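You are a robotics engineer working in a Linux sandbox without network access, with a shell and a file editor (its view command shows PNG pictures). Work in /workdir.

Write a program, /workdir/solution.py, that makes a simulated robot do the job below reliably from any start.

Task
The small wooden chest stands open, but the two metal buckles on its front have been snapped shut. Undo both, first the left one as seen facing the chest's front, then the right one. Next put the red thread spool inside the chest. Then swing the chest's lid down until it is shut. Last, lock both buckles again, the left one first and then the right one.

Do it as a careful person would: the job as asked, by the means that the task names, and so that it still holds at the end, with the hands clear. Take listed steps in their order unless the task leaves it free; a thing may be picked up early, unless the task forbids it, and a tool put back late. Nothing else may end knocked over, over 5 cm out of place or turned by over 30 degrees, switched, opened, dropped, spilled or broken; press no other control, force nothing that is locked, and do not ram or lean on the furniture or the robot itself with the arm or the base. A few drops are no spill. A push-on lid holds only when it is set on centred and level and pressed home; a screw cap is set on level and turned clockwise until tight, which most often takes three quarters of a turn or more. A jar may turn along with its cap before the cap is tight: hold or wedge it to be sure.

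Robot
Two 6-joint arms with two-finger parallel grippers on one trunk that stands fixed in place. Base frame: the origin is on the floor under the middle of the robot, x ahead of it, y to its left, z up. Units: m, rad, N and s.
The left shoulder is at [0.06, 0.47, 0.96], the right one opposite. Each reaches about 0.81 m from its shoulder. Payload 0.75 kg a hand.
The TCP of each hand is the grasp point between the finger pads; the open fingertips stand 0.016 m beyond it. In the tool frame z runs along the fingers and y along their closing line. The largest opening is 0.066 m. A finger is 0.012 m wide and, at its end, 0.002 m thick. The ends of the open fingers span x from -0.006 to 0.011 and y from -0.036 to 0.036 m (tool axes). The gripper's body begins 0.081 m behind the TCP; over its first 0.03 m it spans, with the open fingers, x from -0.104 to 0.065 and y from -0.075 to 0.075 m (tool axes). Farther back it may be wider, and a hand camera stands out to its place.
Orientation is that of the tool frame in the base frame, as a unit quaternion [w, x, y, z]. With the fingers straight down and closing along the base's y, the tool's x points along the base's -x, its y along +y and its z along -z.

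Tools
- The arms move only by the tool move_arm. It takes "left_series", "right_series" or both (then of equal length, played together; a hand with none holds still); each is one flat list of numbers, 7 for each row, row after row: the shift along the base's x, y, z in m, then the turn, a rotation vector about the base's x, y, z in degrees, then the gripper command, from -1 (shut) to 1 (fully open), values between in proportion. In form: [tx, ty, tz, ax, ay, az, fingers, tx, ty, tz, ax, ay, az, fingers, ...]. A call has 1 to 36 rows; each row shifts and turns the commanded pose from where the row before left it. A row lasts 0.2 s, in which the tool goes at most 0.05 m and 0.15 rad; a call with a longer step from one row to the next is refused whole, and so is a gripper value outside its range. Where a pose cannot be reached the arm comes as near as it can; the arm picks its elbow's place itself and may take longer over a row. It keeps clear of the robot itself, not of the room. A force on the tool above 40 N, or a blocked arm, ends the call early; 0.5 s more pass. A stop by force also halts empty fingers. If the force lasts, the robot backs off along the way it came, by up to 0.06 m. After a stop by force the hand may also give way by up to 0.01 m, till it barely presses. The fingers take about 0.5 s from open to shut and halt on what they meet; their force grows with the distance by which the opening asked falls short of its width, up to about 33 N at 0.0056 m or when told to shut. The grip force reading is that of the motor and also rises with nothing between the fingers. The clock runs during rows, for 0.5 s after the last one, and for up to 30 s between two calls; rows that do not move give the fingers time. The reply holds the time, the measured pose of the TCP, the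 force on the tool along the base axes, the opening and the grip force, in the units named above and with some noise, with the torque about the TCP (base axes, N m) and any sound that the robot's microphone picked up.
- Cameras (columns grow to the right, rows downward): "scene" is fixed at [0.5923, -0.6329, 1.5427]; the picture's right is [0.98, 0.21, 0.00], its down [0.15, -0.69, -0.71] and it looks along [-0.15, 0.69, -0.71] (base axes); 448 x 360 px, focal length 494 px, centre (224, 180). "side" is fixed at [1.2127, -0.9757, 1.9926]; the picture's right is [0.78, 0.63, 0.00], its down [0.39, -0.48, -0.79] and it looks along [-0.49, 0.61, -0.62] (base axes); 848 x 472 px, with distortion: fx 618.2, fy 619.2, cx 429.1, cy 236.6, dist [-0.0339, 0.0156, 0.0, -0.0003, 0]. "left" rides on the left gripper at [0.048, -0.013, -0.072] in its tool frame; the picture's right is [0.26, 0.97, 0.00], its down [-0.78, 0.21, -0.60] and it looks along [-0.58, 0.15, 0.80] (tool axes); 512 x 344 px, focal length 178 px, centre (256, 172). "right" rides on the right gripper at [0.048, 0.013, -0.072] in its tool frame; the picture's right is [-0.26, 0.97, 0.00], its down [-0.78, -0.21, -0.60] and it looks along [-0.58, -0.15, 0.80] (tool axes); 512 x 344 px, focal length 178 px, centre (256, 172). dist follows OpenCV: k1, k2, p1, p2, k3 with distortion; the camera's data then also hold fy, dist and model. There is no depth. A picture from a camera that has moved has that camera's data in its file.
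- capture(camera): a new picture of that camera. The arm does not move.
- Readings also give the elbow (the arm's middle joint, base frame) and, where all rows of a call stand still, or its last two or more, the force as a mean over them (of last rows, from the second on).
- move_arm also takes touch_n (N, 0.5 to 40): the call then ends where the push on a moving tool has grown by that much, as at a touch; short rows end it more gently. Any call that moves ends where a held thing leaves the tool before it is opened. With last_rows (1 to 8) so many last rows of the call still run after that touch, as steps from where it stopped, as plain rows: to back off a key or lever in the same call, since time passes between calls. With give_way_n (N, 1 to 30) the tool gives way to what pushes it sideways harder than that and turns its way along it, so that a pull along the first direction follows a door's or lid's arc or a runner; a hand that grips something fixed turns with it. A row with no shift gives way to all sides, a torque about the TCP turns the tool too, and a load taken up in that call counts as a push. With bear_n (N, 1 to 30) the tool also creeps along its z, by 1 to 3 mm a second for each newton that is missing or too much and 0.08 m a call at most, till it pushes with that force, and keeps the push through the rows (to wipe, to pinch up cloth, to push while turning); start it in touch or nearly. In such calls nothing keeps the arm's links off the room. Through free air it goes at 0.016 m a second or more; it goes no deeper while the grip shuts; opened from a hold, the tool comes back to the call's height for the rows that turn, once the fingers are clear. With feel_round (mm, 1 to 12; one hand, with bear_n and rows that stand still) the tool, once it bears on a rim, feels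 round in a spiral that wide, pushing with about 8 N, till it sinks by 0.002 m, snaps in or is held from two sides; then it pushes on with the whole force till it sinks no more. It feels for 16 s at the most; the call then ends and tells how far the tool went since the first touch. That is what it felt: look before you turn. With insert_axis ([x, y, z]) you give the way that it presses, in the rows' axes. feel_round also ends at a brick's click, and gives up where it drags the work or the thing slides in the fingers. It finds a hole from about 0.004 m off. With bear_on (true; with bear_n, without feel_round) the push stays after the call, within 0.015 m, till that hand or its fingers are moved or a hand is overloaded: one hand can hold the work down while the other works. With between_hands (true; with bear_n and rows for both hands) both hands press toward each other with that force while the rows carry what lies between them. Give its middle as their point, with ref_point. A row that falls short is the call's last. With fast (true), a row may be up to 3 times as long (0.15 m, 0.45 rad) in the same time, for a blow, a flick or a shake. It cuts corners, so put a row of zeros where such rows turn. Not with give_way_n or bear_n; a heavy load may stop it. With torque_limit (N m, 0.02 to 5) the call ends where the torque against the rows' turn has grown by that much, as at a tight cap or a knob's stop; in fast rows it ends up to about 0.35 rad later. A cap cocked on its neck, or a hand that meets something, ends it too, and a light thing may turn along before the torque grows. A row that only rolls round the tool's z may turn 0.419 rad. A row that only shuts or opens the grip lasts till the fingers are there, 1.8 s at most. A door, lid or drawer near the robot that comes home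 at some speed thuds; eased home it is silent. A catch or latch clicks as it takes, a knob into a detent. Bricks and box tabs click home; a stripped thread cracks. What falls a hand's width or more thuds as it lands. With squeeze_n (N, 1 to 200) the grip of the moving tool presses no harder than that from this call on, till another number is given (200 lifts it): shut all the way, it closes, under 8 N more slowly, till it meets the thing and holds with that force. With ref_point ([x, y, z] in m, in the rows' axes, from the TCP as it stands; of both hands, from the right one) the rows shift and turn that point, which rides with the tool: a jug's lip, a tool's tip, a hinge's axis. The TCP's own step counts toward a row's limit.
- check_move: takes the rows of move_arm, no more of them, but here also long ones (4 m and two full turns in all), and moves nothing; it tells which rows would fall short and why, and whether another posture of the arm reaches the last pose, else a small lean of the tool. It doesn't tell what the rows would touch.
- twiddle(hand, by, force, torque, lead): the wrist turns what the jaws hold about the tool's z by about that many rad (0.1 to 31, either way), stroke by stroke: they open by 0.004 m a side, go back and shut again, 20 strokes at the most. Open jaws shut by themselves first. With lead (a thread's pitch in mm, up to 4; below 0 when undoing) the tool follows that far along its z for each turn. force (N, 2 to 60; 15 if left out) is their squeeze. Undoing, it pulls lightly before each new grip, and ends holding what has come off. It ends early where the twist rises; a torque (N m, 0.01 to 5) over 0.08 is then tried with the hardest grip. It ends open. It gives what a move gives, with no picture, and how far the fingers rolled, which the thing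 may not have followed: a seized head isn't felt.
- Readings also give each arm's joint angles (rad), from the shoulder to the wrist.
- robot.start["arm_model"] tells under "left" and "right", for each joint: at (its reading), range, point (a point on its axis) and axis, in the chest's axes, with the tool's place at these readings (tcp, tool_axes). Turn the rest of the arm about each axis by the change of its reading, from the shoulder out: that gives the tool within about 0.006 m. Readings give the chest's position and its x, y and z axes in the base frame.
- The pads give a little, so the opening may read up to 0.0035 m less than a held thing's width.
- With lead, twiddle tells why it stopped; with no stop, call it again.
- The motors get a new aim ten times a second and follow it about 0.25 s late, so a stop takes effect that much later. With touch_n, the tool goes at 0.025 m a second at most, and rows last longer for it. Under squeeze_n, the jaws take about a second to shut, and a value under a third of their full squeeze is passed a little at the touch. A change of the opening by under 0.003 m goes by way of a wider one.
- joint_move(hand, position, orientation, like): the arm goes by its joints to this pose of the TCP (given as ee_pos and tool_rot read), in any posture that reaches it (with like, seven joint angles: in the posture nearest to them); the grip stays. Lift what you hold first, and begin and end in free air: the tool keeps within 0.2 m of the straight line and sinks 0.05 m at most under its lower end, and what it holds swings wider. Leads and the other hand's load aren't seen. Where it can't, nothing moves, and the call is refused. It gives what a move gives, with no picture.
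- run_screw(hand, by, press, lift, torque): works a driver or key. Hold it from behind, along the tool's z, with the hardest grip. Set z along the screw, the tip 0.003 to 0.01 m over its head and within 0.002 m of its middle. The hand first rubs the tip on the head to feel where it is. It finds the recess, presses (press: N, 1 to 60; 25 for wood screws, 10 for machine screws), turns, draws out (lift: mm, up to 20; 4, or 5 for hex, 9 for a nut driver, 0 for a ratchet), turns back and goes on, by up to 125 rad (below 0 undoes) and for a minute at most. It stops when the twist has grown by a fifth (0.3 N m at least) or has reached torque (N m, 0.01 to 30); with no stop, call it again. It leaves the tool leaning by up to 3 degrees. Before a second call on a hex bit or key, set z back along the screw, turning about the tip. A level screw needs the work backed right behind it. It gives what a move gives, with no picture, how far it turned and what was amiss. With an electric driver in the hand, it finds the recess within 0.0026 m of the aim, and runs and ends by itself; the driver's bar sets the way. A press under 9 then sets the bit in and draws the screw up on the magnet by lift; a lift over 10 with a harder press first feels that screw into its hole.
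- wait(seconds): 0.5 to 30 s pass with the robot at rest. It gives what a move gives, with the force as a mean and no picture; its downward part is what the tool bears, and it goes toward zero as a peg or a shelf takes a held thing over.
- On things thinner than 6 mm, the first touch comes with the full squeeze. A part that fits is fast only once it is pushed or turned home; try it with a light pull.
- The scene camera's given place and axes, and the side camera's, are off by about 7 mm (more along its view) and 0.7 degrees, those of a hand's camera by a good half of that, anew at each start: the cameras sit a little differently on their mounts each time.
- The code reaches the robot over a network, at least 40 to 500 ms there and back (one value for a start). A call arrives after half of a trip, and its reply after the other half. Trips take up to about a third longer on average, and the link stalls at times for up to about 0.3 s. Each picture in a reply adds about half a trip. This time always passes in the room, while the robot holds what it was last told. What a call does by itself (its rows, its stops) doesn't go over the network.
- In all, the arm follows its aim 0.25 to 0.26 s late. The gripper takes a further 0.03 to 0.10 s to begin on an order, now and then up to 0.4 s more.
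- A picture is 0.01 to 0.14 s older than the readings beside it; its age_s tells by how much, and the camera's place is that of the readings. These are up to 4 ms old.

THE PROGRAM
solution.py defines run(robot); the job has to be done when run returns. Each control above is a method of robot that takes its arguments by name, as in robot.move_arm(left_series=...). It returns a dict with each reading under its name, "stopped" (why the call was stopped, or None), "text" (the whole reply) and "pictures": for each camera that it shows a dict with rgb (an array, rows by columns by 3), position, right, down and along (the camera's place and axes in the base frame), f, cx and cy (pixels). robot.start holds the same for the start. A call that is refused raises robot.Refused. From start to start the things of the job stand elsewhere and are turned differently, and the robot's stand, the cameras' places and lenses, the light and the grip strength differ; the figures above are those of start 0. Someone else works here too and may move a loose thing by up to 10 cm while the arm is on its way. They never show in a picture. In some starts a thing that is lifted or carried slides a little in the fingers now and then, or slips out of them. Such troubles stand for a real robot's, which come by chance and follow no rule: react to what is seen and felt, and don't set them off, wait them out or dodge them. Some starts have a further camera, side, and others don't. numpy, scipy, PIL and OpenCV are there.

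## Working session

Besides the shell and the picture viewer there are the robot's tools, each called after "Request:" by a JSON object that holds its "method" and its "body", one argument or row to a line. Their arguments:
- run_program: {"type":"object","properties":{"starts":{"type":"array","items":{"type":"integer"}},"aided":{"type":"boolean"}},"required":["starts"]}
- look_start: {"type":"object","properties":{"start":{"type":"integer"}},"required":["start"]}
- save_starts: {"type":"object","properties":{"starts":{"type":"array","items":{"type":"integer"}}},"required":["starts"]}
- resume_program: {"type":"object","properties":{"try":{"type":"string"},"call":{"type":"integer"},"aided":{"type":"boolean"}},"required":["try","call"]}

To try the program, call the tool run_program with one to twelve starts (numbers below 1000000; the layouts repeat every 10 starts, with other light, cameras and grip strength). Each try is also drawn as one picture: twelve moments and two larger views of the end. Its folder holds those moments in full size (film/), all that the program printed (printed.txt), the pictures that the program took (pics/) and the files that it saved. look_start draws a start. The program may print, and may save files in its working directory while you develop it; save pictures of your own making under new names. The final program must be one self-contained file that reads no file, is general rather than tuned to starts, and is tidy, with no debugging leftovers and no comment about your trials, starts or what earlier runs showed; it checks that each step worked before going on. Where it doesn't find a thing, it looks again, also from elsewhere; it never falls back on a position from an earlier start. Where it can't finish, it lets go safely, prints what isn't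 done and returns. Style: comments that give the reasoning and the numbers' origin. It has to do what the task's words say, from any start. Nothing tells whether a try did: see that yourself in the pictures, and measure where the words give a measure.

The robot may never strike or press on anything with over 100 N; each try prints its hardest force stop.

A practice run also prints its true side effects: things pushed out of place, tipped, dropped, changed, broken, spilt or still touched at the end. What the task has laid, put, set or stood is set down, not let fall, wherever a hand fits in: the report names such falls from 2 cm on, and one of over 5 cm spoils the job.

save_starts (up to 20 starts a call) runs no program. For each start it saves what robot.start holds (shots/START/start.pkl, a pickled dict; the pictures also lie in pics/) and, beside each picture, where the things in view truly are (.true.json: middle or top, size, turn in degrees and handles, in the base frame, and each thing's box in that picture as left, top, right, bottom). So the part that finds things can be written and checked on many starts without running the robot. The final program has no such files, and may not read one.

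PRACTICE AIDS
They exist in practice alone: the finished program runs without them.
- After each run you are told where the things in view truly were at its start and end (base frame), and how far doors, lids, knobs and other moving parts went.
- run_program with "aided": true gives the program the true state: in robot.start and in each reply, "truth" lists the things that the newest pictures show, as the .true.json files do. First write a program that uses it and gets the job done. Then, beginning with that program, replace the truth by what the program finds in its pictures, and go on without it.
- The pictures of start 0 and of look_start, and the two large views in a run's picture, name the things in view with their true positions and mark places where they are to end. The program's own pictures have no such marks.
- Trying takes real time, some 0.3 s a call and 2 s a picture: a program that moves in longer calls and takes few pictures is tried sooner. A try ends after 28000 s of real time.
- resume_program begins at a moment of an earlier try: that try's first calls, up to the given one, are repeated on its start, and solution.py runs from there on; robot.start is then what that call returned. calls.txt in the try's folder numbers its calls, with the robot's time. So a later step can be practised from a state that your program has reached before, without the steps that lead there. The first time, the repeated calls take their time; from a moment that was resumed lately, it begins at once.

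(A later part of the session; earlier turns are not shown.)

```bash
cd /workdir; for p in "21 0.69.0.83" "22 0.72.0.84" "27 0.70.0.80"; do set -- $p; echo $1; grep -E '^[0-9]|^ +fit' runs/018_start$1/dbg.txt | grep -B1 -A4 "$2" | sed 's/gap.*C(/C(/; s/S\[.*//' | paste - - | cut -c1-160; done; grep -B8 FAILED runs/018_start29/dbg.txt | sed 's/| L=.*//'| cut -c1-190; grep -h -B1 -E '^ +fit 0\.[0-5]' runs/018_*/dbg.txt | grep '^[0-9]' | awk '{print $4,$5}' | sort | uniq -c
```

```text
21
25 c81 t112 take_lid left tip [-207.   110.8  209.6] C(0.601 0.007 -45) 	      fit 0.69 [3.8 0.9 0.3] 0.69 0.83
26 c86 t119 lid_angle right tip [ 101.5 -220.6  220.3] C(0.601 0.007 -45) 	      fit 0.81 [ 0.2 -0.3 -0.7]
27 c87 t119 lid_angle scene | L=38 LB=0 LLS=43 RB=2 RLS=43 C(0.601 0.007 -45) 	      fit 0.55 [0. 0. 0.] 0.55 0.54
22
25 c82 t102 take_lid left tip [-206.   110.1  210.4] C(0.598 0.012 -45) 	      fit 0.72 [3.9 2.6 0.8] 0.72 0.84
26 c87 t109 lid_angle right tip [ 100.9 -221.3  219.4] C(0.598 0.012 -45) 	      fit 0.83 [-0.3  0.2 -0.4]
27 c88 t109 lid_angle scene | L=42 LB=2 LLS=46 RB=4 RLS=46 C(0.598 0.012 -45) 	      fit 0.67 [ 0.8  0.2 -0.5] 0.67 0.68
27
29 c110 t158 lid_angle right tip [ 101.3 -219.   226.7] C(0.566 -0.031 -45) 	      fit 0.70 [-4.9  3.7 -2.7] 0.70 0.80
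30 c111 t158 lid_angle scene | L=-0 LB=4 LLS=-1 RB=3 RLS=-4 C(0.566 -0.031 -45) 	      fit 0.57 [0. 0. 0.] 0.57 0.56
31 c114 t167 buckle_angle right tip [-167.  -139.2  130.2] C(0.566 -0.031 -45) 	      fit 0.87 [ 4.4 -2.5  0. ]
18 c60 t86 find_spool right tip [   1.6 -191.   233.9] gap 65.4 
      fit 0.79 [-2.   0.7  2.5]
  = spot_spool [] [np.float64(630.0), array([ -68., -154.,   14.]), array([-259.,  966.,    0.])]
   > c61 pick_spool r to [ -56.1 -180.5   56. ] miss [-0.6 -1.3  0.8] | dq [    0   296   318  1023  -501 -1360] err [  3  -5   3 -21  -1  18] lag [-2  4 -4 -4  6  4] F [3 2 5] gap 65.4
19 c62 t90 pick_spool right tip [ -56.7 -181.8   56.8] gap 65.4 
      fit 0.83 [ 2.7 -1.4 -2.1]
  = spot_spool [] [np.float64(936.0), array([ -75., -133.,   22.]), array([   0.,    0., 1000.])]
   > c63 pick_spool r to [ -56.1 -180.5  136. ] miss [-0.1  0.2  4.5] | dq [  -1 -166  -72 -367  157  404] err [ 0 -9 -3 -8  6  8] lag [-2 49 16  4 -3 -4] F [ -2   0 -10] gap 65.4
   FAILED the right arm can't reach [ 0.4 -0.1  0.9] ['move', 'sweep', 'postures', 'posture', 'inverse']
      6 lid_angle scene
      4 take_right_strap right
```

```bash
cd /workdir && wc -l src/*.py && cat dev/mk.sh && cat src/10_head.py src/20_arm.py
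```

```text
   95 src/10_head.py
  153 src/20_arm.py
  256 src/30_vision.py
  151 src/32_search.py
  194 src/40_world.py
   88 src/50_buckles.py
  136 src/60_spool.py
  144 src/70_lid.py
   88 src/80_job.py
 1305 total
#!/bin/bash
# mk.sh [dbg]: build solution.py, with the logging layer if asked
cd /workdir; cat src/[0-8]*.py ${1:+dev/dbg.py} ${2:+dev/$2} > solution.py; python3 -m py_compile solution.py && date
"""Undo a chest's two buckles, put the red spool in, shut the lid, lock up again.

The arm's readings are off by millimetres and degrees, while a buckle is only
20 mm long. So everything is planned in the chest's own frame, and the hand
cameras measure where the fingers truly are in it, by fitting the chest's edges
and the fingers' edges to each picture.

Chest frame: origin on the table under the chest's middle, u to the right as
seen facing its front, v towards its back, w up. Lengths are in metres.
"""
import cv2
import numpy as np
from scipy.ndimage import binary_dilation
from scipy.spatial.transform import Rotation

# The chest's measures come from fitting its edges in pictures from many sides.
HALF_U, HALF_V, RIM, WALL = 0.181, 0.087, 0.147, 0.008
LID_HEIGHT, LID_OPEN = 0.033, 95.0
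LID_HINGE = np.array([0.0, 0.088, RIM])
BAND_U, BAND_THICK = 0.1535, 0.0015     # inner edge of the leather corner bands
BUCKLE_U = {"left": -0.1665, "right": 0.1665}
BUCKLE_V, BUCKLE_W = -0.093, 0.066      # the buckles' hinge
BUCKLE_LENGTH = 0.020                   # from the hinge to the outer bar
LOOP_WIDTH = 0.0365                     # the opening with a loop's side wires pinched
LOCKED, UNDONE = 170.0, 0.0             # degrees up from hanging straight down
BOX_TOP = 0.109                         # the closed box that fills the chest's right third
SPOOL_RADIUS, SPOOL_HALF = 0.014, 0.0215
THREAD_RADIUS, THREAD_HALF = 0.0125, 0.018
UP = np.array([0.0, 0.0, 1.0])
TABLE_Z = 0.76                          # first guess, refined with the chest's pose

# Tool frame: the middle of the fingertips' end edge, and the widest opening.
TIP = np.array([0.0026, 0.0, 0.016])
MAX_GAP = 0.066
FULL_SQUEEZE = 200      # lifts the limit on the grip

# Postures to start the search for joint angles from.
HOME_POSTURE = np.array([0.0, -0.34, 1.58, 0.0, 1.9, 0.0])
ELBOW_BENT = np.array([0.4, 0.3, 2.2, -0.4, -1.0, 0.3])     # wrist tipped up, for a level hand


class Failed(Exception):
    """A step can't be finished; the text says why."""


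class OutOfReach(Failed):
    """The arm has no posture for a pose."""


def unit(v):
    return np.asarray(v, float) / np.linalg.norm(v)


def turn(vector):
    """Rotation matrix of a rotation vector."""
    return cv2.Rodrigues(np.asarray(vector, float))[0]


def turn_between(start, end):
    """Rotation vector that takes one orientation to another."""
    return Rotation.from_matrix(end @ start.T).as_rotvec()


def about_u(degrees):
    return turn([np.radians(degrees), 0, 0])


def about_w(degrees):
    return turn([0, 0, np.radians(degrees)])


def tool_axes(pitch, yaw=0.0, roll=0.0):
    """Fingers along v and closing along u, then dipped, swung and rolled (degrees)."""
    level = np.array([[0.0, -1, 0], [0, 0, 1], [-1, 0, 0]])
    return about_w(yaw) @ about_u(-pitch) @ level @ about_w(roll)


def shifted(pose, delta):
    """A pose moved by a shift (3 numbers) and a rotation vector (3 numbers)."""
    return pose[0] + delta[:3], turn(delta[3:]) @ pose[1]


def pose_change(start, end):
    return np.r_[end[0] - start[0], turn_between(start[1], end[1])]


def on_lid(points, angle):
    """Where points of the shut lid are when it stands open by angle degrees."""
    return (np.asarray(points, float) - LID_HINGE) @ about_u(-angle).T + LID_HINGE


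def over_chest(point):
    return bool(abs(point[0]) < HALF_U and abs(point[1]) < HALF_V)


# ---------------------------------------------------------------- the arms

class Arm:
    """One arm in its own readings: its kinematics, and its joints' friction."""

    JOINTS = [0, 1, 3, 4, 5, 6]     # the third of the seven readings is no joint
    # A joint sticks while reading minus command is within a band (rad). The
    # shoulder's and elbow's bands are wide and offset by gravity. These are
    # typical edges, for a rising and a falling angle, measured in free moves.
    BANDS = {"left": np.array([[-2.5, 1, -4, -4, -3, -4], [2.5, 38, 16, 4, 5.5, 4]]) * 1e-3,
             "right": np.array([[-2.5, 5, -4, -4, -3, -4], [2.5, 49, 16, 4, 5.5, 4]]) * 1e-3}

    def __init__(self, robot, hand):
        self.hand = hand
        model = robot.start["arm_model"][hand]
        trunk = np.array(robot.start["chest position"])
        self.at = np.array(model["at"])[self.JOINTS]
        self.limits = np.array(model["range"])[self.JOINTS]
        self.points = np.array(model["point"])[self.JOINTS] + trunk
        self.axes = np.array([unit(model["axis"][j]) for j in self.JOINTS])
        self.tcp = np.array(model["tcp"]) + trunk
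        self.tcp_axes = Rotation.from_matrix(np.array(model["tool_axes"]).T).as_matrix()
        self.band, self.grip = self.BANDS[hand], 1.0
        self.read(robot.start)
        self.halt()

    def forward(self, q, jacobian=False):
        """Pose of the TCP at these joint angles."""
        axes, shift, joints = np.eye(3), np.zeros(3), []
        for point, axis, angle in zip(self.points, self.axes, q - self.at):
            joints.append((axes @ point + shift, axes @ axis))
            step = turn(axis * angle)
            shift = shift + axes @ (point - step @ point)
            axes = axes @ step
        pose = axes @ self.tcp + shift, axes @ self.tcp_axes
        if not jacobian:
            return pose
        points, directions = np.array(joints).transpose(1, 0, 2)
        return pose, np.vstack([np.cross(directions, pose[0] - points).T, directions.T])

    def inverse(self, pose, q):
        """Joint angles near q for a pose, with room left for the friction's lead."""
        low, high = self.limits[:, 0] + 0.05, self.limits[:, 1] - 0.05
        low[2] = 0.42       # the elbow is straight at 0.2 rad, and weak close to that
        for _ in range(80):
            now, jac = self.forward(q, jacobian=True)
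            error = pose_change(now, pose)
            if np.linalg.norm(error) < 3e-5:
                return q
            step = jac.T @ np.linalg.solve(jac @ jac.T + 2e-5 * np.eye(6), error)
            q = np.clip(q + step * min(1.0, 0.2 / np.abs(step).max()), low, high)
        raise OutOfReach(f"the {self.hand} arm can't reach {np.round(pose[0], 3)}")

    def read(self, reply):
        self.gap = reply[self.hand + "_finger_gap"]
        # The angles are rounded to 1 mrad; the TCP's reading is finer and refines them.
        q = np.array(reply[self.hand + "_joint angles"])[self.JOINTS]
        pose, jac = self.forward(q, jacobian=True)
        miss = np.array(reply[self.hand + "_ee_pos"]) - pose[0]
        self.q = q + jac[:3].T @ np.linalg.solve(jac[:3] @ jac[:3].T + 3e-3 * np.eye(3), miss)

    def halt(self):
        """After a stop, the robot commands a pose that is close to the measured one."""
        self.command, self.lag, self.command_known = self.forward(self.q), np.zeros(6), False

    def commands(self, postures):
        """Poses to command so that the joints pass these postures in spite of friction."""
        self.goal, self.travel, commands = self.q, np.zeros(6), []
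        for posture in postures:
            step, self.goal = posture - self.goal, posture
            self.travel = np.where(step * self.travel >= 0, self.travel + step, step)
            self.lag = np.select([self.travel > 0.0015, self.travel < -0.0015], self.band, self.lag)
            commands.append(self.forward(posture - self.lag))
        return commands

    def learn_friction(self):
        """Refine the bands by what a slow move through free air fell short.

        The three wrist joints are left out: their misses are scatter, not friction.
        """
        miss = np.clip(self.q - self.goal, -0.01, 0.01) * (np.abs(self.travel) > 0.004)
        gain = np.where([self.travel > 0, self.travel < 0], 0.3, 0.1) * [1, 1, 1, 0, 0, 0]
        typical = self.BANDS[self.hand]
        self.band = np.clip(self.band + gain * miss, typical - 0.01, typical + 0.01)


class Body:
    """The robot's controls, with both arms kept up to date by every reply."""

    def __init__(self, robot):
        self.robot = robot
        self.arms = {hand: Arm(robot, hand) for hand in ("left", "right")}
        self.clicks = 0

    def call(self, control, **arguments):
        try:
            reply = getattr(self.robot, control)(**arguments)
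        except self.robot.Refused as refusal:
            raise Failed(f"{control} was refused: {refusal}") from refusal
        for arm in self.arms.values():
            if arm.hand + "_ee_pos" in reply:       # a picture comes without readings
                arm.read(reply)
        self.clicks += "click" in reply.get("text", "")
        return reply

    def play(self, rows, **options):
        """Play a list of rows for each hand that moves; False if the robot stopped early."""
        for first in range(0, max(map(len, rows.values())), 36):
            series = {hand + "_series": np.ravel(own[first:first + 36]).tolist()
                      for hand, own in rows.items()}
            if self.call("move_arm", **series, **options)["stopped"]:
                for hand in rows:
                    self.arms[hand].halt()
                return False
        return True

    def follow(self, postures, **options):
        """Take each hand that moves through its list of postures, all in step."""
        arms = [self.arms[hand] for hand in postures]
        rows = {hand: [] for hand in postures}
        for targets in zip(*[arm.commands(postures[arm.hand]) for arm in arms]):
            changes = np.array([pose_change(arm.command, t) for arm, t in zip(arms, targets)])
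            # A row may go 0.05 m and 0.15 rad.
            sizes = np.linalg.norm(changes.reshape(-1, 2, 3), axis=2) / [0.049, 0.148]
            count = int(sizes.max()) + 1
            for arm, step, target in zip(arms, changes / count, targets):
                rows[arm.hand] += [[*step[:3], *np.degrees(step[3:]), arm.grip]] * count
                arm.command = target
        return self.play(rows, **options)

    def aim_fingers(self, hand, gap):
        """Let the fingers go to this opening during the next move."""
        self.arms[hand].grip = 2 * gap / MAX_GAP - 1

    def grip(self, hand, gap, **options):
        """Take the fingers to this opening now, and return the one that they reach."""
        self.aim_fingers(hand, gap)
        self.play({hand: [[0, 0, 0, 0, 0, 0, self.arms[hand].grip]] * 2}, **options)
        return self.arms[hand].gap

    def jump(self, hand, q):
        """Go to a posture through free air; this also makes the command known exactly."""
        arm = self.arms[hand]
        position, axes = arm.forward(q)
        reply = self.call("joint_move", hand=hand, position=position.tolist(),
                          orientation=np.roll(Rotation.from_matrix(axes).as_quat(), 1).tolist(),
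                          like=np.insert(q, 2, 0).tolist())
        if reply["stopped"]:
            arm.halt()
            raise Failed(reply["stopped"])
        arm.command, arm.lag, arm.command_known = (position, axes), arm.q - q, True
```

```bash
cd /workdir && cat src/30_vision.py src/32_search.py
```

```text
# ---------------------------------------------------------------- fitting edges

def softness(rgb):
    """How many times wider a picture's edges are than a sharp camera's (1 to about 1.5).

    Smoothing by 2 pixels leaves a sharp edge 0.39 of its slope, and a soft one more.
    """
    grey = rgb.astype(np.float32).mean(2)
    fine, coarse = (np.hypot(*np.gradient(cv2.GaussianBlur(grey, (0, 0), s))) for s in (0.6, 2))
    crests = (coarse > np.percentile(coarse, 97)) & (fine > 0.85 * cv2.dilate(fine, None))
    return max(1.0, np.median(coarse[crests] / fine[crests]) / 0.39)


class Picture:
    """A camera's picture. Poses given to it are (place, axes) of the camera."""

    def __init__(self, data):
        self.rgb = data["rgb"]
        self.smooth = cv2.GaussianBlur(self.rgb.astype(np.float32), (0, 0), 0.6)
        self.softness = softness(self.rgb)
        self.focal = np.array([data["f"], data.get("fy", data["f"])])
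        self.centre = np.array([data["cx"], data["cy"]]) - 0.5
        self.dist = np.array(data["dist"]) if data.get("dist") is not None else np.zeros(5)
        axes = np.c_[data["right"], data["down"], data["along"]]
        self.given = np.array(data["position"]), Rotation.from_matrix(axes).as_matrix()
        self.covered = np.zeros(self.rgb.shape[:2], np.uint8)

    def project(self, pose, points):
        """Pixels of points; those behind the camera land far outside the picture."""
        local = (np.asarray(points, float) - pose[0]) @ pose[1]
        plane = local[..., :2] / np.maximum(local[..., 2:], 0.004)
        if self.dist.any():
            r2 = np.minimum((plane ** 2).sum(-1, keepdims=True), 1.5)
            plane = plane * (1 + self.dist[0] * r2 + self.dist[1] * r2 ** 2)
        return plane * self.focal + self.centre + 1e4 * (local[..., 2:] < 0.004)

    def ray(self, pose, pixel):
        plane = (np.asarray(pixel, float) - self.centre) / self.focal
        r2 = plane @ plane
        return pose[1] @ unit([*plane / (1 + self.dist[0] * r2 + self.dist[1] * r2 ** 2), 1])

    def shows(self, pixels):
        """Which pixels are in the picture and not covered."""
        size = np.array(self.covered.shape[::-1])
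        x, y = np.moveaxis(np.clip(np.round(pixels), 0, size - 1).astype(int), -1, 0)
        return ((pixels > 2) & (pixels < size - 3)).all(-1) & (self.covered[y, x] == 0)

    def cover(self, pose, points, margin=3):
        """Leave out the part of the picture in which a convex body is seen."""
        hull = cv2.convexHull(self.project(pose, points).astype(np.int32))
        cv2.fillConvexPoly(self.covered, hull, 1)
        cv2.polylines(self.covered, [hull], True, 1, 2 * margin)


ANY_SIDE = (0, 0, 0)


class Shape:
    """Straight edges (start, end, way to the brighter side), and blocks that hide them."""

    def __init__(self, edges, blocks=()):
        self.edges = np.array(edges, float)
        self.blocks = blocks        # (lowest corner, highest corner, lid angle)

    def hidden(self, eye, points):
        hidden = np.zeros(points.shape[:-1], bool)
        for low, high, angle in self.blocks:
            start = on_lid(eye, -angle)
            way = on_lid(points, -angle) - start + 1e-9
            # Blocks are taken 0.8 mm smaller, so that they don't hide their own edges.
            a, b = (np.add(low, 8e-4) - start) / way, (np.add(high, -8e-4) - start) / way
            enter, leave = np.minimum(a, b).max(-1), np.maximum(a, b).min(-1)
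            hidden |= (enter < leave) & (enter < 1) & (leave > 0)
        return hidden

    def pieces(self, picture, pose, length):
        """The edges' visible parts, cut into pieces about length pixels long."""
        along = np.linspace(0, 1, 150)[:, None]
        points = self.edges[:, None, 0] * (1 - along) + self.edges[:, None, 1] * along
        pixels = picture.project(pose, points)
        visible = picture.shows(pixels) & ~self.hidden(pose[0], points)
        pieces = []
        for edge, pts, pix, seen in zip(self.edges, points, pixels, visible):
            bounds = np.flatnonzero(np.diff(np.r_[0, seen, 0])).reshape(-1, 2)
            for first, last in bounds:
                run = np.linalg.norm(pix[first:last] - pix[first], axis=1)
                count = int(run[-1] / length + 0.55)
                cuts = first + np.searchsorted(run, np.linspace(0, run[-1] - 1e-6, count + 1))
                pieces += [(pts[a], pts[b], edge[2]) for a, b in zip(cuts, cuts[1:]) if b > a]
        return np.array(pieces).reshape(-1, 3, 3)


def chest_shape(lid):
    """The chest with its lid at this angle; None leaves the lid out."""
    a, b, band = HALF_U, HALF_V, HALF_V + BAND_THICK
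    edges = [((-0.15, -b, 0), (0.15, -b, 0), (0, -1, -1))]
    for s in (-1, 1):
        edges += [((s * 0.156, -band, 0), (s * 0.177, -band, 0), (0, -1, -1)),
                  ((s * a, -band + 7e-4, 0), (s * a, -band + 7e-4, 0.06), ANY_SIDE),
                  ((s * BAND_U, -band, 0.002), (s * BAND_U, -band, 0.06), ANY_SIDE),
                  ((s * a, -b, 0.102), (s * a, -b, RIM), ANY_SIDE),
                  ((s * a, -b, 0), (s * a, b, 0), (s, 0, -1)),
                  ((s * a, b, 0), (s * a, b, RIM), ANY_SIDE),
                  ((s * a, -b, RIM), (s * a, b, RIM), ANY_SIDE)]
    edges.append(((-0.15, -b, RIM), (0.15, -b, RIM), ANY_SIDE))
    i, j = a - WALL, b - WALL
    blocks = [((-a, -b, 0), (a, -j, RIM), 0), ((-a, j, 0), (a, b, RIM), 0),
              ((-a, -b, 0), (-i, b, RIM), 0), ((i, -b, 0), (a, b, RIM), 0),
              ((-a, -b, 0), (a, b, 0.02), 0)]
    # The rim's top catches more light than the walls inside.
    edges += [((-i, -j, RIM), (i, -j, RIM), (0, -1, 0)), ((-i, j, RIM), (i, j, RIM), (0, 1, 1))]
    edges += [((s * i, -j, RIM), (s * i, j, RIM), (s, 0, 0)) for s in (-1, 1)]
    if lid is not None:
        top = RIM + LID_HEIGHT
        own = [((-0.15, -b, top), (0.15, -b, top), ANY_SIDE),
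               ((-0.15, b, top), (0.15, b, top), ANY_SIDE)]
        for s in (-1, 1):
            own += [((s * a, -b, top), (s * a, b, top), ANY_SIDE),
                    ((s * a, -b, RIM), (s * a, -b, top), ANY_SIDE)]
        if lid > 5:
            # The hanging straps hide the front half of the lid's side walls.
            own += [((-0.15, -b, RIM), (0.15, -b, RIM), ANY_SIDE),
                    ((-0.15, -j, RIM), (0.15, -j, RIM), (0, -1, 0))]
            for s in (-1, 1):
                own += [((s * a, 0.01, RIM), (s * a, b, RIM), ANY_SIDE),
                        ((s * i, 0.01, RIM), (s * i, j, RIM), (s, 0, 0))]
        edges += [(*on_lid([p, q], lid), about_u(-lid) @ side) for p, q, side in own]
        blocks += [((-a, -b, RIM), (a, -j, top), lid), ((-a, j, RIM), (a, b, top), lid),
                   ((-a, -b, RIM), (-i, b, top), lid), ((i, -b, RIM), (a, b, top), lid),
                   ((-a, -b, top - WALL), (a, b, top), lid)]
    return Shape(edges, blocks)


def on_finger(points, side, gap):
    """Tool-frame places of points given in mm on one finger (y outwards from its pad)."""
    return (np.array(points) / 1000 + [0, gap / 2, 0]) * [1, side, 1]


def finger_shape(gap):
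    """The fingers' edges that a hand camera sees, triangulated over several openings."""
    outline = [((7.0, 0, 16.2), (-2.0, 0, 16.8), ANY_SIDE),        # the tip's end
               ((-2.4, 0, 17.0), (-23.0, 5.8, -40), ANY_SIDE),     # far edge
               ((7.2, 4.0, 16.0), (14.4, 20.0, -20), ANY_SIDE),    # near, outer edge
               ((1.3, 1.8, -0.5), (-17.7, 7.1, -53), (-1, 0, 0)),  # rim of the window
               ((1.3, 1.8, -0.5), (3.2, 3.9, -14), (1, 0, 0))]
    return Shape([(*on_finger([p, q], side, gap), bright)
                  for side in (-1, 1) for p, q, bright in outline])


def cover_fingers(picture, mount, gap):
    blade = [(7.6, 0, 16.5), (-2.4, 0, 17), (7.4, 4, 16.5), (19, 28, -42), (17, 4, -38),
             (-33, 7, -62), (0, 7, -62)]
    root = [(x, y, z) for y in (5, 34)
            for x, z in ((17, -38), (25, -45), (26, -54), (16, -70), (-30, -70), (-26, -50))]
    for side in (-1, 1):
        for part in (blade, root):
            picture.cover(mount, on_finger(part, side, gap))


class Profiles:
    """Contrast across each piece of edge, out to reach pixels on both sides."""

    def __init__(self, picture, pose, pieces, reach):
        self.picture, self.pose, self.ends = picture, pose, pieces[:, :2]
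        a, b = picture.project(pose, self.ends).transpose(1, 0, 2)
        self.middle = (a + b) / 2
        self.normal = (b - a)[:, ::-1] * [-1, 1] / np.linalg.norm(b - a, axis=1)[:, None]
        steps = np.arange(-reach - 1, reach + 1.01, 0.5)
        line = a[:, None] + np.linspace(0, 1, 12)[:, None] * (b - a)[:, None]
        grid = line[:, :, None] + steps[:, None] * self.normal[:, None, None]
        grid = grid.reshape(-1, len(steps), 2).astype(np.float32)
        colour = cv2.remap(picture.smooth, grid, None, cv2.INTER_LINEAR,
                           borderMode=cv2.BORDER_REPLICATE)
        colour = colour.reshape(len(a), 12, len(steps), 3).mean(1)
        change = colour[:, 2:] - colour[:, :-2]
        centre = self.ends.mean(1)
        bright = picture.project(pose, centre + pieces[:, 2] * 1e-3) - picture.project(pose, centre)
        wrong_way = change.mean(2) * (bright * self.normal).sum(1)[:, None] < 0
        self.offsets = steps[1:-1]
        self.slope = np.where(wrong_way, 0, np.sqrt((change ** 2).mean(2)))
        # Relative to the brightness around, so that light and shade don't matter.
        around = cv2.blur(colour.mean(2), (9, 1))[:, 1:-1] + 15
        self.contrast = picture.softness * self.slope / around

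    def expected(self, pose):
        """How far each piece would lie along its normal with the camera at pose."""
        return ((self.picture.project(pose, self.ends).mean(1) - self.middle) * self.normal).sum(1)

    def jacobian(self):
        return np.array([self.expected(shifted(self.pose, d)) / 1e-5 for d in np.eye(6) * 1e-5]).T

    def peaks(self):
        """Offset and weight (0 to 1) of each piece's four clearest edges."""
        s = self.slope
        height = np.where((s[:, 1:-1] > s[:, :-2]) & (s[:, 1:-1] >= s[:, 2:]),
                          self.contrast[:, 1:-1], 0)
        best, row = np.argsort(-height, axis=1)[:, :4], np.arange(len(s))[:, None]
        a, b, c = s[row, best], s[row, best + 1], s[row, best + 2]
        offset = self.offsets[best + 1] + 0.25 * (a - c) / np.minimum(a - 2 * b + c, -1e-6)
        return np.where(height[row, best] > 0, offset, 0), edge_weight(height[row, best])


def edge_weight(contrast):
    """Wood grain stays under a contrast of about 0.06; true edges are above it."""
    return contrast ** 2 / (contrast ** 2 + 0.06 ** 2)


def rough_pose(picture, shape, pose, spread):
    """The most promising change of pose, by a random search within the spread."""
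    pieces = shape.pieces(picture, pose, 18)
    if len(pieces) < 8:
        return np.zeros(6)
    profiles = Profiles(picture, pose, pieces, 45)
    worth = cv2.GaussianBlur(edge_weight(0.75 * profiles.contrast), (25, 1), 3.5)
    scale, random = np.linalg.cholesky(spread), np.random.default_rng(0)
    effect = profiles.jacobian() @ scale
    tries = np.r_[np.zeros((1, 6)), random.normal(size=(6000, 6))]
    for shrink in 0.35 * 0.7 ** np.arange(6):
        place = np.round((tries @ effect.T - profiles.offsets[0]) * 2).astype(int)
        value = worth[np.arange(len(pieces)), np.clip(place, 0, worth.shape[1] - 1)].mean(1)
        best = tries[np.argsort(0.002 * (tries ** 2).sum(1) - value)[:100]]
        tries = np.r_[best, np.repeat(best, 30, 0) + random.normal(size=(3000, 6)) * shrink]
    return scale @ best[0]


def refine_pose(picture, shape, pose, spread, delta):
    """Robust fit of the edges, from pose changed by delta and with spread as its prior.

    Returns the change, its covariance, and the share of the edges that was found.
    """
    prior = np.linalg.inv(spread)
    for reach, sigma in ((7, 3.0), (4, 1.5), (3, 0.8)):
        now = shifted(pose, delta)
        pieces = shape.pieces(picture, now, 12)
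        if len(pieces) < 12:
            return np.zeros(6), spread, 0.0
        profiles = Profiles(picture, now, pieces, reach)
        (offsets, weights), jac = profiles.peaks(), profiles.jacobian()
        for _ in range(8):
            misses = offsets - profiles.expected(shifted(pose, delta))[:, None]
            fits = weights * np.exp(-0.5 * (misses / sigma) ** 2)
            pick = np.arange(len(fits)), fits.argmax(1)
            weighted = jac.T * fits[pick] / sigma ** 2
            information = weighted @ jac + prior
            delta = delta + np.linalg.solve(information, weighted @ misses[pick] - prior @ delta)
    return delta, np.linalg.inv(information), fits[pick].mean()


def fit_pose(picture, shape, pose, spread):
    """The better of the fits from the expected pose and from a search around it."""
    prior = np.linalg.inv(spread)
    fits = [refine_pose(picture, shape, pose, spread, start)
            for start in (np.zeros(6), rough_pose(picture, shape, pose, spread))]
    return max(fits, key=lambda fit: fit[2] - 0.002 * fit[0] @ prior @ fit[0])


# ---------------------------------------------------------------- finding things

def in_frame(pose, frame):
    """A base-frame pose as seen from a chest that stands at (x, y, z, yaw)."""
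    axes = turn([0, 0, frame[3]])
    return (pose[0] - frame[:3]) @ axes, axes.T @ pose[1]


def edge_maps(picture):
    """How much each pixel's surroundings look like an edge, for 8 ways of its normal."""
    dx, dy = (cv2.blur(cv2.Sobel(picture.smooth, -1, *order, scale=1 / 8), (3, 3))
              for order in ((1, 0), (0, 1)))
    brightness = cv2.blur(picture.smooth.mean(2), (5, 5)) + 15
    across = [np.sqrt(((dx * np.cos(a) + dy * np.sin(a)) ** 2).mean(2)) / brightness
              for a in np.arange(8) * np.pi / 8]
    # Clutter has contrast in all directions, an edge in only one.
    return np.array([cv2.GaussianBlur(edge_weight(np.maximum(a - 1.5 * across[i - 4], 0)), (0, 0), 2)
                     for i, a in enumerate(across)])


def chest_candidates(picture, lid, count=6):
    """The likeliest places (x, y, z, yaw) of the chest anywhere in the arms' reach."""
    maps, shape = edge_maps(picture), chest_shape(lid)
    size = np.array(maps.shape[:0:-1])
    grid = np.mgrid[0.3:0.8:0.014, -0.45:0.45:0.014, TABLE_Z:TABLE_Z + 1].reshape(3, -1).T
    eye, axes = picture.given
    middle = eye + axes[:, 2] * (TABLE_Z + RIM - eye[2]) / axes[2, 2]
    scored = []
    for yaw in np.radians(np.arange(-180, 1, 4)):     # all ways in which its front faces the robot
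        # Which edges show, and which way they run, hardly depends on the place.
        view = in_frame(picture.given, np.array([*middle[:2], TABLE_Z, yaw]))
        ends = shape.pieces(picture, view, 14)[:, :2]
        run = np.diff(picture.project(view, ends), axis=1)[:, 0]
        way = np.round(np.arctan2(-run[:, 0], run[:, 1]) * 8 / np.pi).astype(int) % 8
        pixels = picture.project(picture.given, grid[:, None] + ends.mean(1) @ turn([0, 0, yaw]).T)
        x, y = np.moveaxis(np.clip(np.round(pixels), 0, size - 1).astype(int), -1, 0)
        score = (maps[way, y, x] * picture.shows(pixels)).mean(1)
        scored += [(score[i], np.r_[grid[i], yaw]) for i in np.argsort(-score)[:30]]
    best = []
    for _, frame in sorted(scored, key=lambda entry: -entry[0]):
        if all(np.linalg.norm((frame - other) * [1, 1, 1, 0.2]) > 0.03 for other in best):
            best.append(frame)
    return best[:count]


def on_buckle(side, angle, radius=BUCKLE_LENGTH):
    """A point on the middle line of a buckle's loop that stands at this angle."""
    angle = np.radians(angle)
    return np.array([BUCKLE_U[side], BUCKLE_V - radius * np.sin(angle),
                     BUCKLE_W - radius * np.cos(angle)])


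def bar_scores(picture, side, angles):
    """How much each angle's place of the buckle's shiny outer bar looks like it.

    The bar is brighter than what lies 3.5 mm to both sides. Its middle is left out,
    as the tip of the lid's strap can hang over that.
    """
    along = np.r_[np.linspace(-0.012, -0.004, 7), np.linspace(0.004, 0.012, 7)]
    scores = []
    for angle in angles:
        middle = on_buckle(side, angle) + 0.0012 * UP      # it shines on its upper side
        across = unit(np.cross([1, 0, 0], middle - picture.pose[0]))
        points = (middle + along[:, None] * [1, 0, 0]
                  + np.array([-0.0035, 0, 0.0035])[:, None, None] * across)
        pixels = picture.project(picture.pose, points)
        above, on, below = cv2.remap(picture.smooth, pixels.astype(np.float32), None,
                                     cv2.INTER_LINEAR).mean(2)
        ridge = (on - np.maximum(above, below)) / (on + 20)
        scores.append(np.mean(np.where(picture.shows(pixels).all(0), ridge, 0)))
    return np.array(scores)


def lid_scores(picture, angles):
    """For each angle of the lid: the edges that show as they should, less those that don't."""
    scores = []
    for angle in angles:
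        pieces = chest_shape(angle).pieces(picture, picture.pose, 14)
        weights = edge_weight(Profiles(picture, picture.pose, pieces, 1).contrast.max(1))
        scores.append(np.sum(weights - 0.45))
    return np.array(scores)


def red_blobs(picture):
    """Masks of the picture's pure red patches; reddish wood has more green than blue."""
    r, g, b = np.moveaxis(picture.smooth, 2, 0)
    red = (np.maximum(g, b) < 0.68 * r) & (np.abs(g - b) < 0.14 * r) & (r > 45)
    _, labels, stats, _ = cv2.connectedComponentsWithStats(
        (red & (picture.covered == 0)).astype(np.uint8))
    largest = 1 + np.argsort(-stats[1:, cv2.CC_STAT_AREA])[:12]
    # Blur fades a patch's outermost pixels, so they are added again.
    return [binary_dilation(labels == i) & (picture.covered == 0)
            for i in largest if stats[i, cv2.CC_STAT_AREA] >= 12]


def thread_mask(picture, centre, axis):
    """Where the spool's thread would show, with the spool at centre and along axis."""
    side = unit(np.cross(axis, [0.3, 0.5, 0.8]))
    angles = np.linspace(0, 2 * np.pi, 20, endpoint=False)[:, None]
    ring = np.cos(angles) * side + np.sin(angles) * np.cross(axis, side)
    mask = np.zeros_like(picture.covered)

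    def draw(radius, ends, value):
        points = np.concatenate([centre + radius * ring + end * axis for end in ends])
        pixels = np.round(picture.project(picture.pose, points) * 8).astype(np.int32)
        cv2.fillConvexPoly(mask, cv2.convexHull(pixels), value, cv2.LINE_8, 3)

    draw(THREAD_RADIUS, (-THREAD_HALF, THREAD_HALF), 1)
    facing = (picture.pose[0] - centre) @ axis
    if abs(facing) > THREAD_HALF:       # the nearer flange hides some of the thread
        draw(SPOOL_RADIUS, np.sign(facing) * np.array([THREAD_HALF, SPOOL_HALF]), 0)
    return (mask > 0) & (picture.covered == 0)


def overlap(a, b):
    return np.count_nonzero(a & b) / max(np.count_nonzero(a | b), 1)


def spool_on(picture, blob, floor, axis):
    """Centre of a spool that rests on this level and shows as the blob, and how well it does."""
    height = floor + (SPOOL_HALF if axis[2] else SPOOL_RADIUS)

    def beneath(mask):
        moments = cv2.moments(mask.astype(np.uint8))
        ray = picture.ray(picture.pose, np.array([moments["m10"], moments["m01"]]) / moments["m00"])
        return picture.pose[0] + ray * (height - picture.pose[0][2]) / ray[2]

    centre = aim = beneath(blob)
    for _ in range(4):
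        mask = thread_mask(picture, centre, axis)
        if not mask.any():
            return centre, 0.0
        centre = centre + aim - beneath(mask)
    return centre, overlap(mask, blob)


def spot_spool(picture):
    """(match, centre, axis) of the best spool in a picture, standing or lying, or None."""
    axes = [UP] + [about_w(a) @ [1, 0, 0] for a in range(0, 180, 15)]
    found = []
    for blob in red_blobs(picture):
        for floor, in_chest in ((0, False), (0.04, True), (BOX_TOP, True)):
            for axis in axes:
                centre, match = spool_on(picture, blob, floor, axis)
                if over_chest(centre) == in_chest and centre[1] < HALF_V and np.linalg.norm(centre) < 0.45:
                    # Where both fit about as well, standing is the likelier.
                    found.append((match + 0.05 * axis[2], centre, axis))
    best = max(found, key=lambda entry: entry[0], default=None)
    return best if best and best[0] > 0.55 else None
```

```bash
cd /workdir && cat src/40_world.py src/50_buckles.py
```

```text
# ---------------------------------------------------------------- where things are

class World(Body):
    """Kalman filter for the chest's pose and for the errors of arms and cameras."""

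    CHEST = slice(0, 4)     # x, y, z and yaw in the base frame
    PART = {"right": slice(4, 10), "left": slice(10, 16),       # true minus read joint angles
            "scene": slice(16, 22), "side": slice(22, 28)}      # true minus given camera pose
    # Right fits find 0.65 to 0.9 of the edges; wrong ones mostly under 0.55.
    GOOD_FIT, SURE_FIT = 0.6, 0.73

    def __init__(self, robot):
        super().__init__(robot)
        self.fixed_cameras = [name for name in ("scene", "side") if name in robot.start["pictures"]]
        self.lid = LID_OPEN     # None while its angle isn't known
        self.held = None        # the spool's centre and axis, in tool axes from the fingertips
        self.spool_from = None  # where its foot stood when it was picked up
        self.state = np.zeros(28)
        # The task's figures: tools are 2 to 6 degrees off, fixed cameras 7 mm and 0.7 degrees.
        joints, camera = [0.015, 0.02, 0.02, 0.03, 0.04, 0.03], [0.008] * 3 + [0.01] * 3
        self.spread = np.diag([0, 0, 0.008, 0] + joints * 2 + camera * 2) ** 2
        self.mounts, self.finger_pictures, self.last_look = {}, {}, {}
        for hand, arm in self.arms.items():
            picture = Picture(robot.start["pictures"][hand])
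            position, axes = arm.forward(arm.q)
            self.mounts[hand] = axes.T @ (picture.given[0] - position), axes.T @ picture.given[1]
            self.finger_pictures[hand] = [picture]
            self.last_look[hand] = arm.q
        self.given_mounts = dict(self.mounts)

    def tool(self, hand, state=None):
        """True pose of a hand's TCP in the chest frame."""
        state = self.state if state is None else state
        arm = self.arms[hand]
        return in_frame(arm.forward(arm.q + state[self.PART[hand]]), state[self.CHEST])

    def tip(self, hand):
        """True place of a hand's fingertips, and the tool's axes, in the chest frame."""
        position, axes = self.tool(hand)
        return position + axes @ TIP, axes

    def camera(self, name, picture, state=None):
        """True pose of a camera in the chest frame."""
        state = self.state if state is None else state
        if name not in self.arms:
            return in_frame(shifted(picture.given, state[self.PART[name]]), state[self.CHEST])
        position, axes = self.tool(name, state)
        return position + axes @ self.mounts[name][0], axes @ self.mounts[name][1]

    def calibrate(self, hand):
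        """Find where the camera sits on its hand, from how it sees the open fingers.

        In the mean of several pictures the fingers stay sharp and the rest fades.
        """
        pictures = self.finger_pictures[hand]
        mean = pictures[0]
        mean.smooth = np.mean([cv2.GaussianBlur(p.rgb.astype(np.float32), (0, 0), 0.6)
                               for p in pictures], axis=0)
        given = self.given_mounts[hand]
        delta, _, found = fit_pose(mean, finger_shape(MAX_GAP), given, np.eye(6) * 0.004 ** 2)
        if found > 0.55:
            self.mounts[hand] = shifted(given, delta)

    def capture(self, name):
        picture = Picture(self.call("capture", camera=name)["pictures"][name])
        if name in self.arms:
            arm, part = self.arms[name], self.PART[name]
            if arm.gap > MAX_GAP - 0.001 and len(self.finger_pictures[name]) < 6:
                self.finger_pictures[name].append(picture)
                self.calibrate(name)
            cover_fingers(picture, self.mounts[name], arm.gap)
            # Play and sag make the joints' errors drift by some mrad as the arm moves.
            drift = 0.0015 + 0.012 * np.minimum(np.abs(arm.q - self.last_look[name]), 0.6)
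            self.spread[part, part] += np.diag(drift ** 2)
            self.last_look[name] = arm.q
        picture.pose = self.camera(name, picture)
        return picture

    def doubt(self, distance):
        """The covariance that allows for the chest having been pushed about this far."""
        return self.spread + np.diag(np.r_[distance, distance, 0, 4 * distance, np.zeros(24)]) ** 2

    def lids(self):
        """The lid's angles to fit with. An open lid can be left out; a shut one hides the rim."""
        return (None, 0.0) if self.lid is None else (self.lid,)

    def fit(self, name, picture, state, spread):
        """Fit the chest in a picture: the share of edges found, the new state and covariance."""
        pose = self.camera(name, picture, state)
        jac = np.zeros((6, len(state)))
        for i in np.r_[self.CHEST, self.PART[name]]:
            nudged = state + 1e-5 * np.eye(len(state))[i]
            jac[:, i] = pose_change(pose, self.camera(name, picture, nudged)) / 1e-5
        before = jac @ spread @ jac.T + np.diag([2e-4] * 3 + [1e-3] * 3) ** 2
        fits = [fit_pose(picture, chest_shape(lid), pose, before) for lid in self.lids()]
        delta, after, found = max(fits, key=lambda fit: fit[2])
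        gain = spread @ jac.T @ np.linalg.inv(before)
        return found, state + gain @ delta, spread - gain @ (before - after) @ gain.T

    def accept(self, name, picture, fit):
        picture.fits = fit[0] > self.GOOD_FIT
        if picture.fits:
            self.state, self.spread = fit[1:]
        picture.pose = self.camera(name, picture)
        return picture

    def look(self, name):
        """Take a picture and learn from it, if the chest fits in it."""
        picture = self.capture(name)
        fit = self.fit(name, picture, self.state, self.spread)
        if fit[0] < self.SURE_FIT:
            # More freedom always fits a little better, so only a clear gain shows a push.
            pushed = self.fit(name, picture, self.state, self.doubt(0.012))
            fit = pushed if pushed[0] > fit[0] + 0.15 else fit
        return self.accept(name, picture, fit)

    def locate(self, hand):
        """A look that has to succeed, as the next move depends on it."""
        picture = self.look(hand)
        if not picture.fits:
            raise Failed(f"the {hand} hand's camera doesn't show the chest where it was")
        return picture

    def search(self, name):
        """Look for the chest anywhere in a camera's picture; True if it is found."""
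        picture = self.capture(name)
        fits = [self.fit(name, picture, np.r_[frame, self.state[4:]], self.doubt(0.015))
                for lid in self.lids() for frame in chest_candidates(picture, lid)]
        return self.accept(name, picture, max(fits, key=lambda fit: fit[0])).fits

    def posture(self, hand, tip, axes, near=None):
        """The joint readings at which the fingertips are at tip, in the chest frame."""
        arm, error = self.arms[hand], self.state[self.PART[hand]]
        near = arm.q if near is None else near
        frame = turn([0, 0, self.state[3]])
        pose = self.state[:3] + frame @ (tip - axes @ TIP), frame @ axes
        return arm.inverse(pose, near + error) - error

    def postures(self, hand, poses):
        """Postures for a row of (tip, axes) poses, each close to the one before."""
        postures = [self.arms[hand].q]
        for pose in poses:
            postures.append(self.posture(hand, *pose, near=postures[-1]))
        return postures[1:]

    def miss(self, hand, tip):
        return np.linalg.norm(self.tip(hand)[0] - tip)

    def sweep(self, hand, *waypoints, step=0.025, **options):
        """Go straight through (tip, axes) waypoints, in touch or not; False after a stop."""
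        start, poses = self.tip(hand), []
        for tip, axes in waypoints:
            change = pose_change(start, (np.array(tip), axes))
            count = int(max(np.linalg.norm(change[:3]) / step, np.linalg.norm(change[3:]) / 0.1)) + 1
            poses += [shifted(start, change * (i + 1) / count) for i in range(count)]
            start = poses[-1]
        return self.follow({hand: self.postures(hand, poses)}, **options)

    def move(self, hand, *waypoints, **options):
        """Go through free air, where friction alone leaves the hand 15 mm off at the most."""
        if not self.sweep(hand, *waypoints, **options) or self.miss(hand, waypoints[-1][0]) > 0.025:
            raise Failed(f"the {hand} hand was held up on its way")

    def settle(self, hand):
        """Rows are relative, so what a stop left unknown of the command is set anew."""
        arm = self.arms[hand]
        if not arm.command_known:
            self.jump(hand, arm.goal - arm.lag)

    def reach(self, hand, pose, step=0.01):
        """Close in slowly on a pose through free air; returns the miss that is left."""
        for _ in range(3):
            self.move(hand, pose, step=step)
            self.arms[hand].learn_friction()
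            # The arm scatters by 2 mm around its aim, so less can't be made up for.
            if self.miss(hand, pose[0]) < 0.0025:
                break
        return self.miss(hand, pose[0])

    def holds_spool(self):
        """Fingers that have lost the spool shut to well under its 25 mm."""
        if self.arms["right"].gap < 0.015:
            self.held = None
        return self.held is not None


def overview(u, v=-0.19, w=0.23):
    """A pose from which the right hand's camera looks down on the table and the chest.

    Its steep dip also keeps the wrist bent, so the hand can travel freely along u.
    """
    return np.array([u, v, w]), tool_axes(62)


# ---------------------------------------------------------------- the buckles

# The camera hangs under the fingers and the housing stands over them. Dipped by 48
# degrees, the one clears the spool and the other the rim. With the lid shut the
# spool is gone, and at 37 degrees the housing keeps clear of the lid.
BUCKLE_PITCH = {UNDONE: 48, LOCKED: 37}


def buckle_angle(world, side):
    """A buckle's angle, from two heights: from one, two angles can look alike."""
    axes = tool_axes(48)        # steep enough to have the chest's lower edge in view
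    angles, scores = np.arange(-2.0, 175), 0
    world.aim_fingers("right", MAX_GAP)
    for height in (0.13, 0.075):
        world.move("right", ((BUCKLE_U[side], -0.138, height), axes), squeeze_n=FULL_SQUEEZE)
        world.settle("right")
        scores = scores + bar_scores(world.locate("right"), side, angles)
    if scores.max() < 0.15:     # the bar scores up to 0.5 in each picture, leather under 0.05
        raise Failed(f"the {side} buckle can't be made out")
    return angles[scores.argmax()]


def arc(side, start, end, offset, axes):
    """Poses that keep this offset from a loop's bar, every 12 degrees (4 mm) of its way."""
    angles = np.linspace(start, end, int(abs(end - start) / 12) + 2)
    return [(on_buckle(side, angle) + offset, axes) for angle in angles]


def line_up(world, pose, gap):
    """Stop 15 mm in front of a pose for a last look, then close in; True if that was near enough."""
    world.aim_fingers("right", 0.05)
    world.move("right", (pose[0] + [0, -0.015, 0.005], pose[1]))
    world.locate("right")
    if gap < 0.05:
        world.grip("right", gap)
    return world.reach("right", pose, step=0.004) < 0.005       # half a fingertip's width


def pull_loop(world, side, start, end, axes):
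    """Pinch a loop by its two side wires and swing it; that works where it lies flat."""
    if start < end:     # hanging: the fingertips reach 4.5 mm past its bar
        offset = axes @ [0.001, 0, 0.0045]
    else:               # upright: their upper corners take the wires, 4 mm below the bar
        offset = axes @ [0.0015, 0, 0.003] + [0, 0.0015, -0.004]
    first, *rest = arc(side, start, end, offset, axes)
    if line_up(world, first, 0.05):
        # A harder grip doesn't let the wires turn in the pads, and shoves the light chest.
        if abs(world.grip("right", 0, squeeze_n=4) - LOOP_WIDTH) < 0.005:
            world.sweep("right", *rest)
        world.grip("right", 0.05)


def push_loop(world, side, start, end, axes):
    """Push a loop that stands out by its bar, with the fingertips 13 mm apart."""
    # Down it goes under the fingers' ends; up on their upper edges, 5 mm from the ends.
    offset = axes @ ([0, 0, -0.002] if end < start else [0.0084, 0, 0.005])
    # The stroke begins 20 degrees (7 mm) short of the bar.
    first, *rest = arc(side, start + 20 * np.sign(start - end), end, offset, axes)
    if line_up(world, first, 0.013):
        world.sweep("right", *rest)


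def swing_buckle(world, side, goal):
    """Bring a buckle to LOCKED or UNDONE, looking at it before and after each stroke."""
    axes = tool_axes(BUCKLE_PITCH[goal])
    world.move("right", overview(BUCKLE_U[side]))
    clicks, pushes, strokes = world.clicks, 0, 0
    while True:
        angle = buckle_angle(world, side)
        # The angle is seen only to within 12 degrees, so the catch's click has to confirm
        # a lock. Where that goes unheard, a second push home does.
        if abs(angle - goal) <= 12 and (goal == UNDONE or world.clicks > clicks or pushes > 1):
            world.move("right", overview(BUCKLE_U[side]))
            return
        if strokes == 8:
            raise Failed(f"the {side} buckle doesn't go all the way")
        if goal == UNDONE and angle > 135:
            pull_loop(world, side, angle, 100, axes)
        elif goal == LOCKED and angle < 95:
            pull_loop(world, side, angle, 118, axes)
        else:
            push_loop(world, side, angle, 6 if goal == UNDONE else 172, axes)
            pushes += 1
        strokes += 1
        world.spread = world.doubt(0.001)
        world.sweep("right", (world.tip("right")[0] + [0, -0.02, 0.005], axes))
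```

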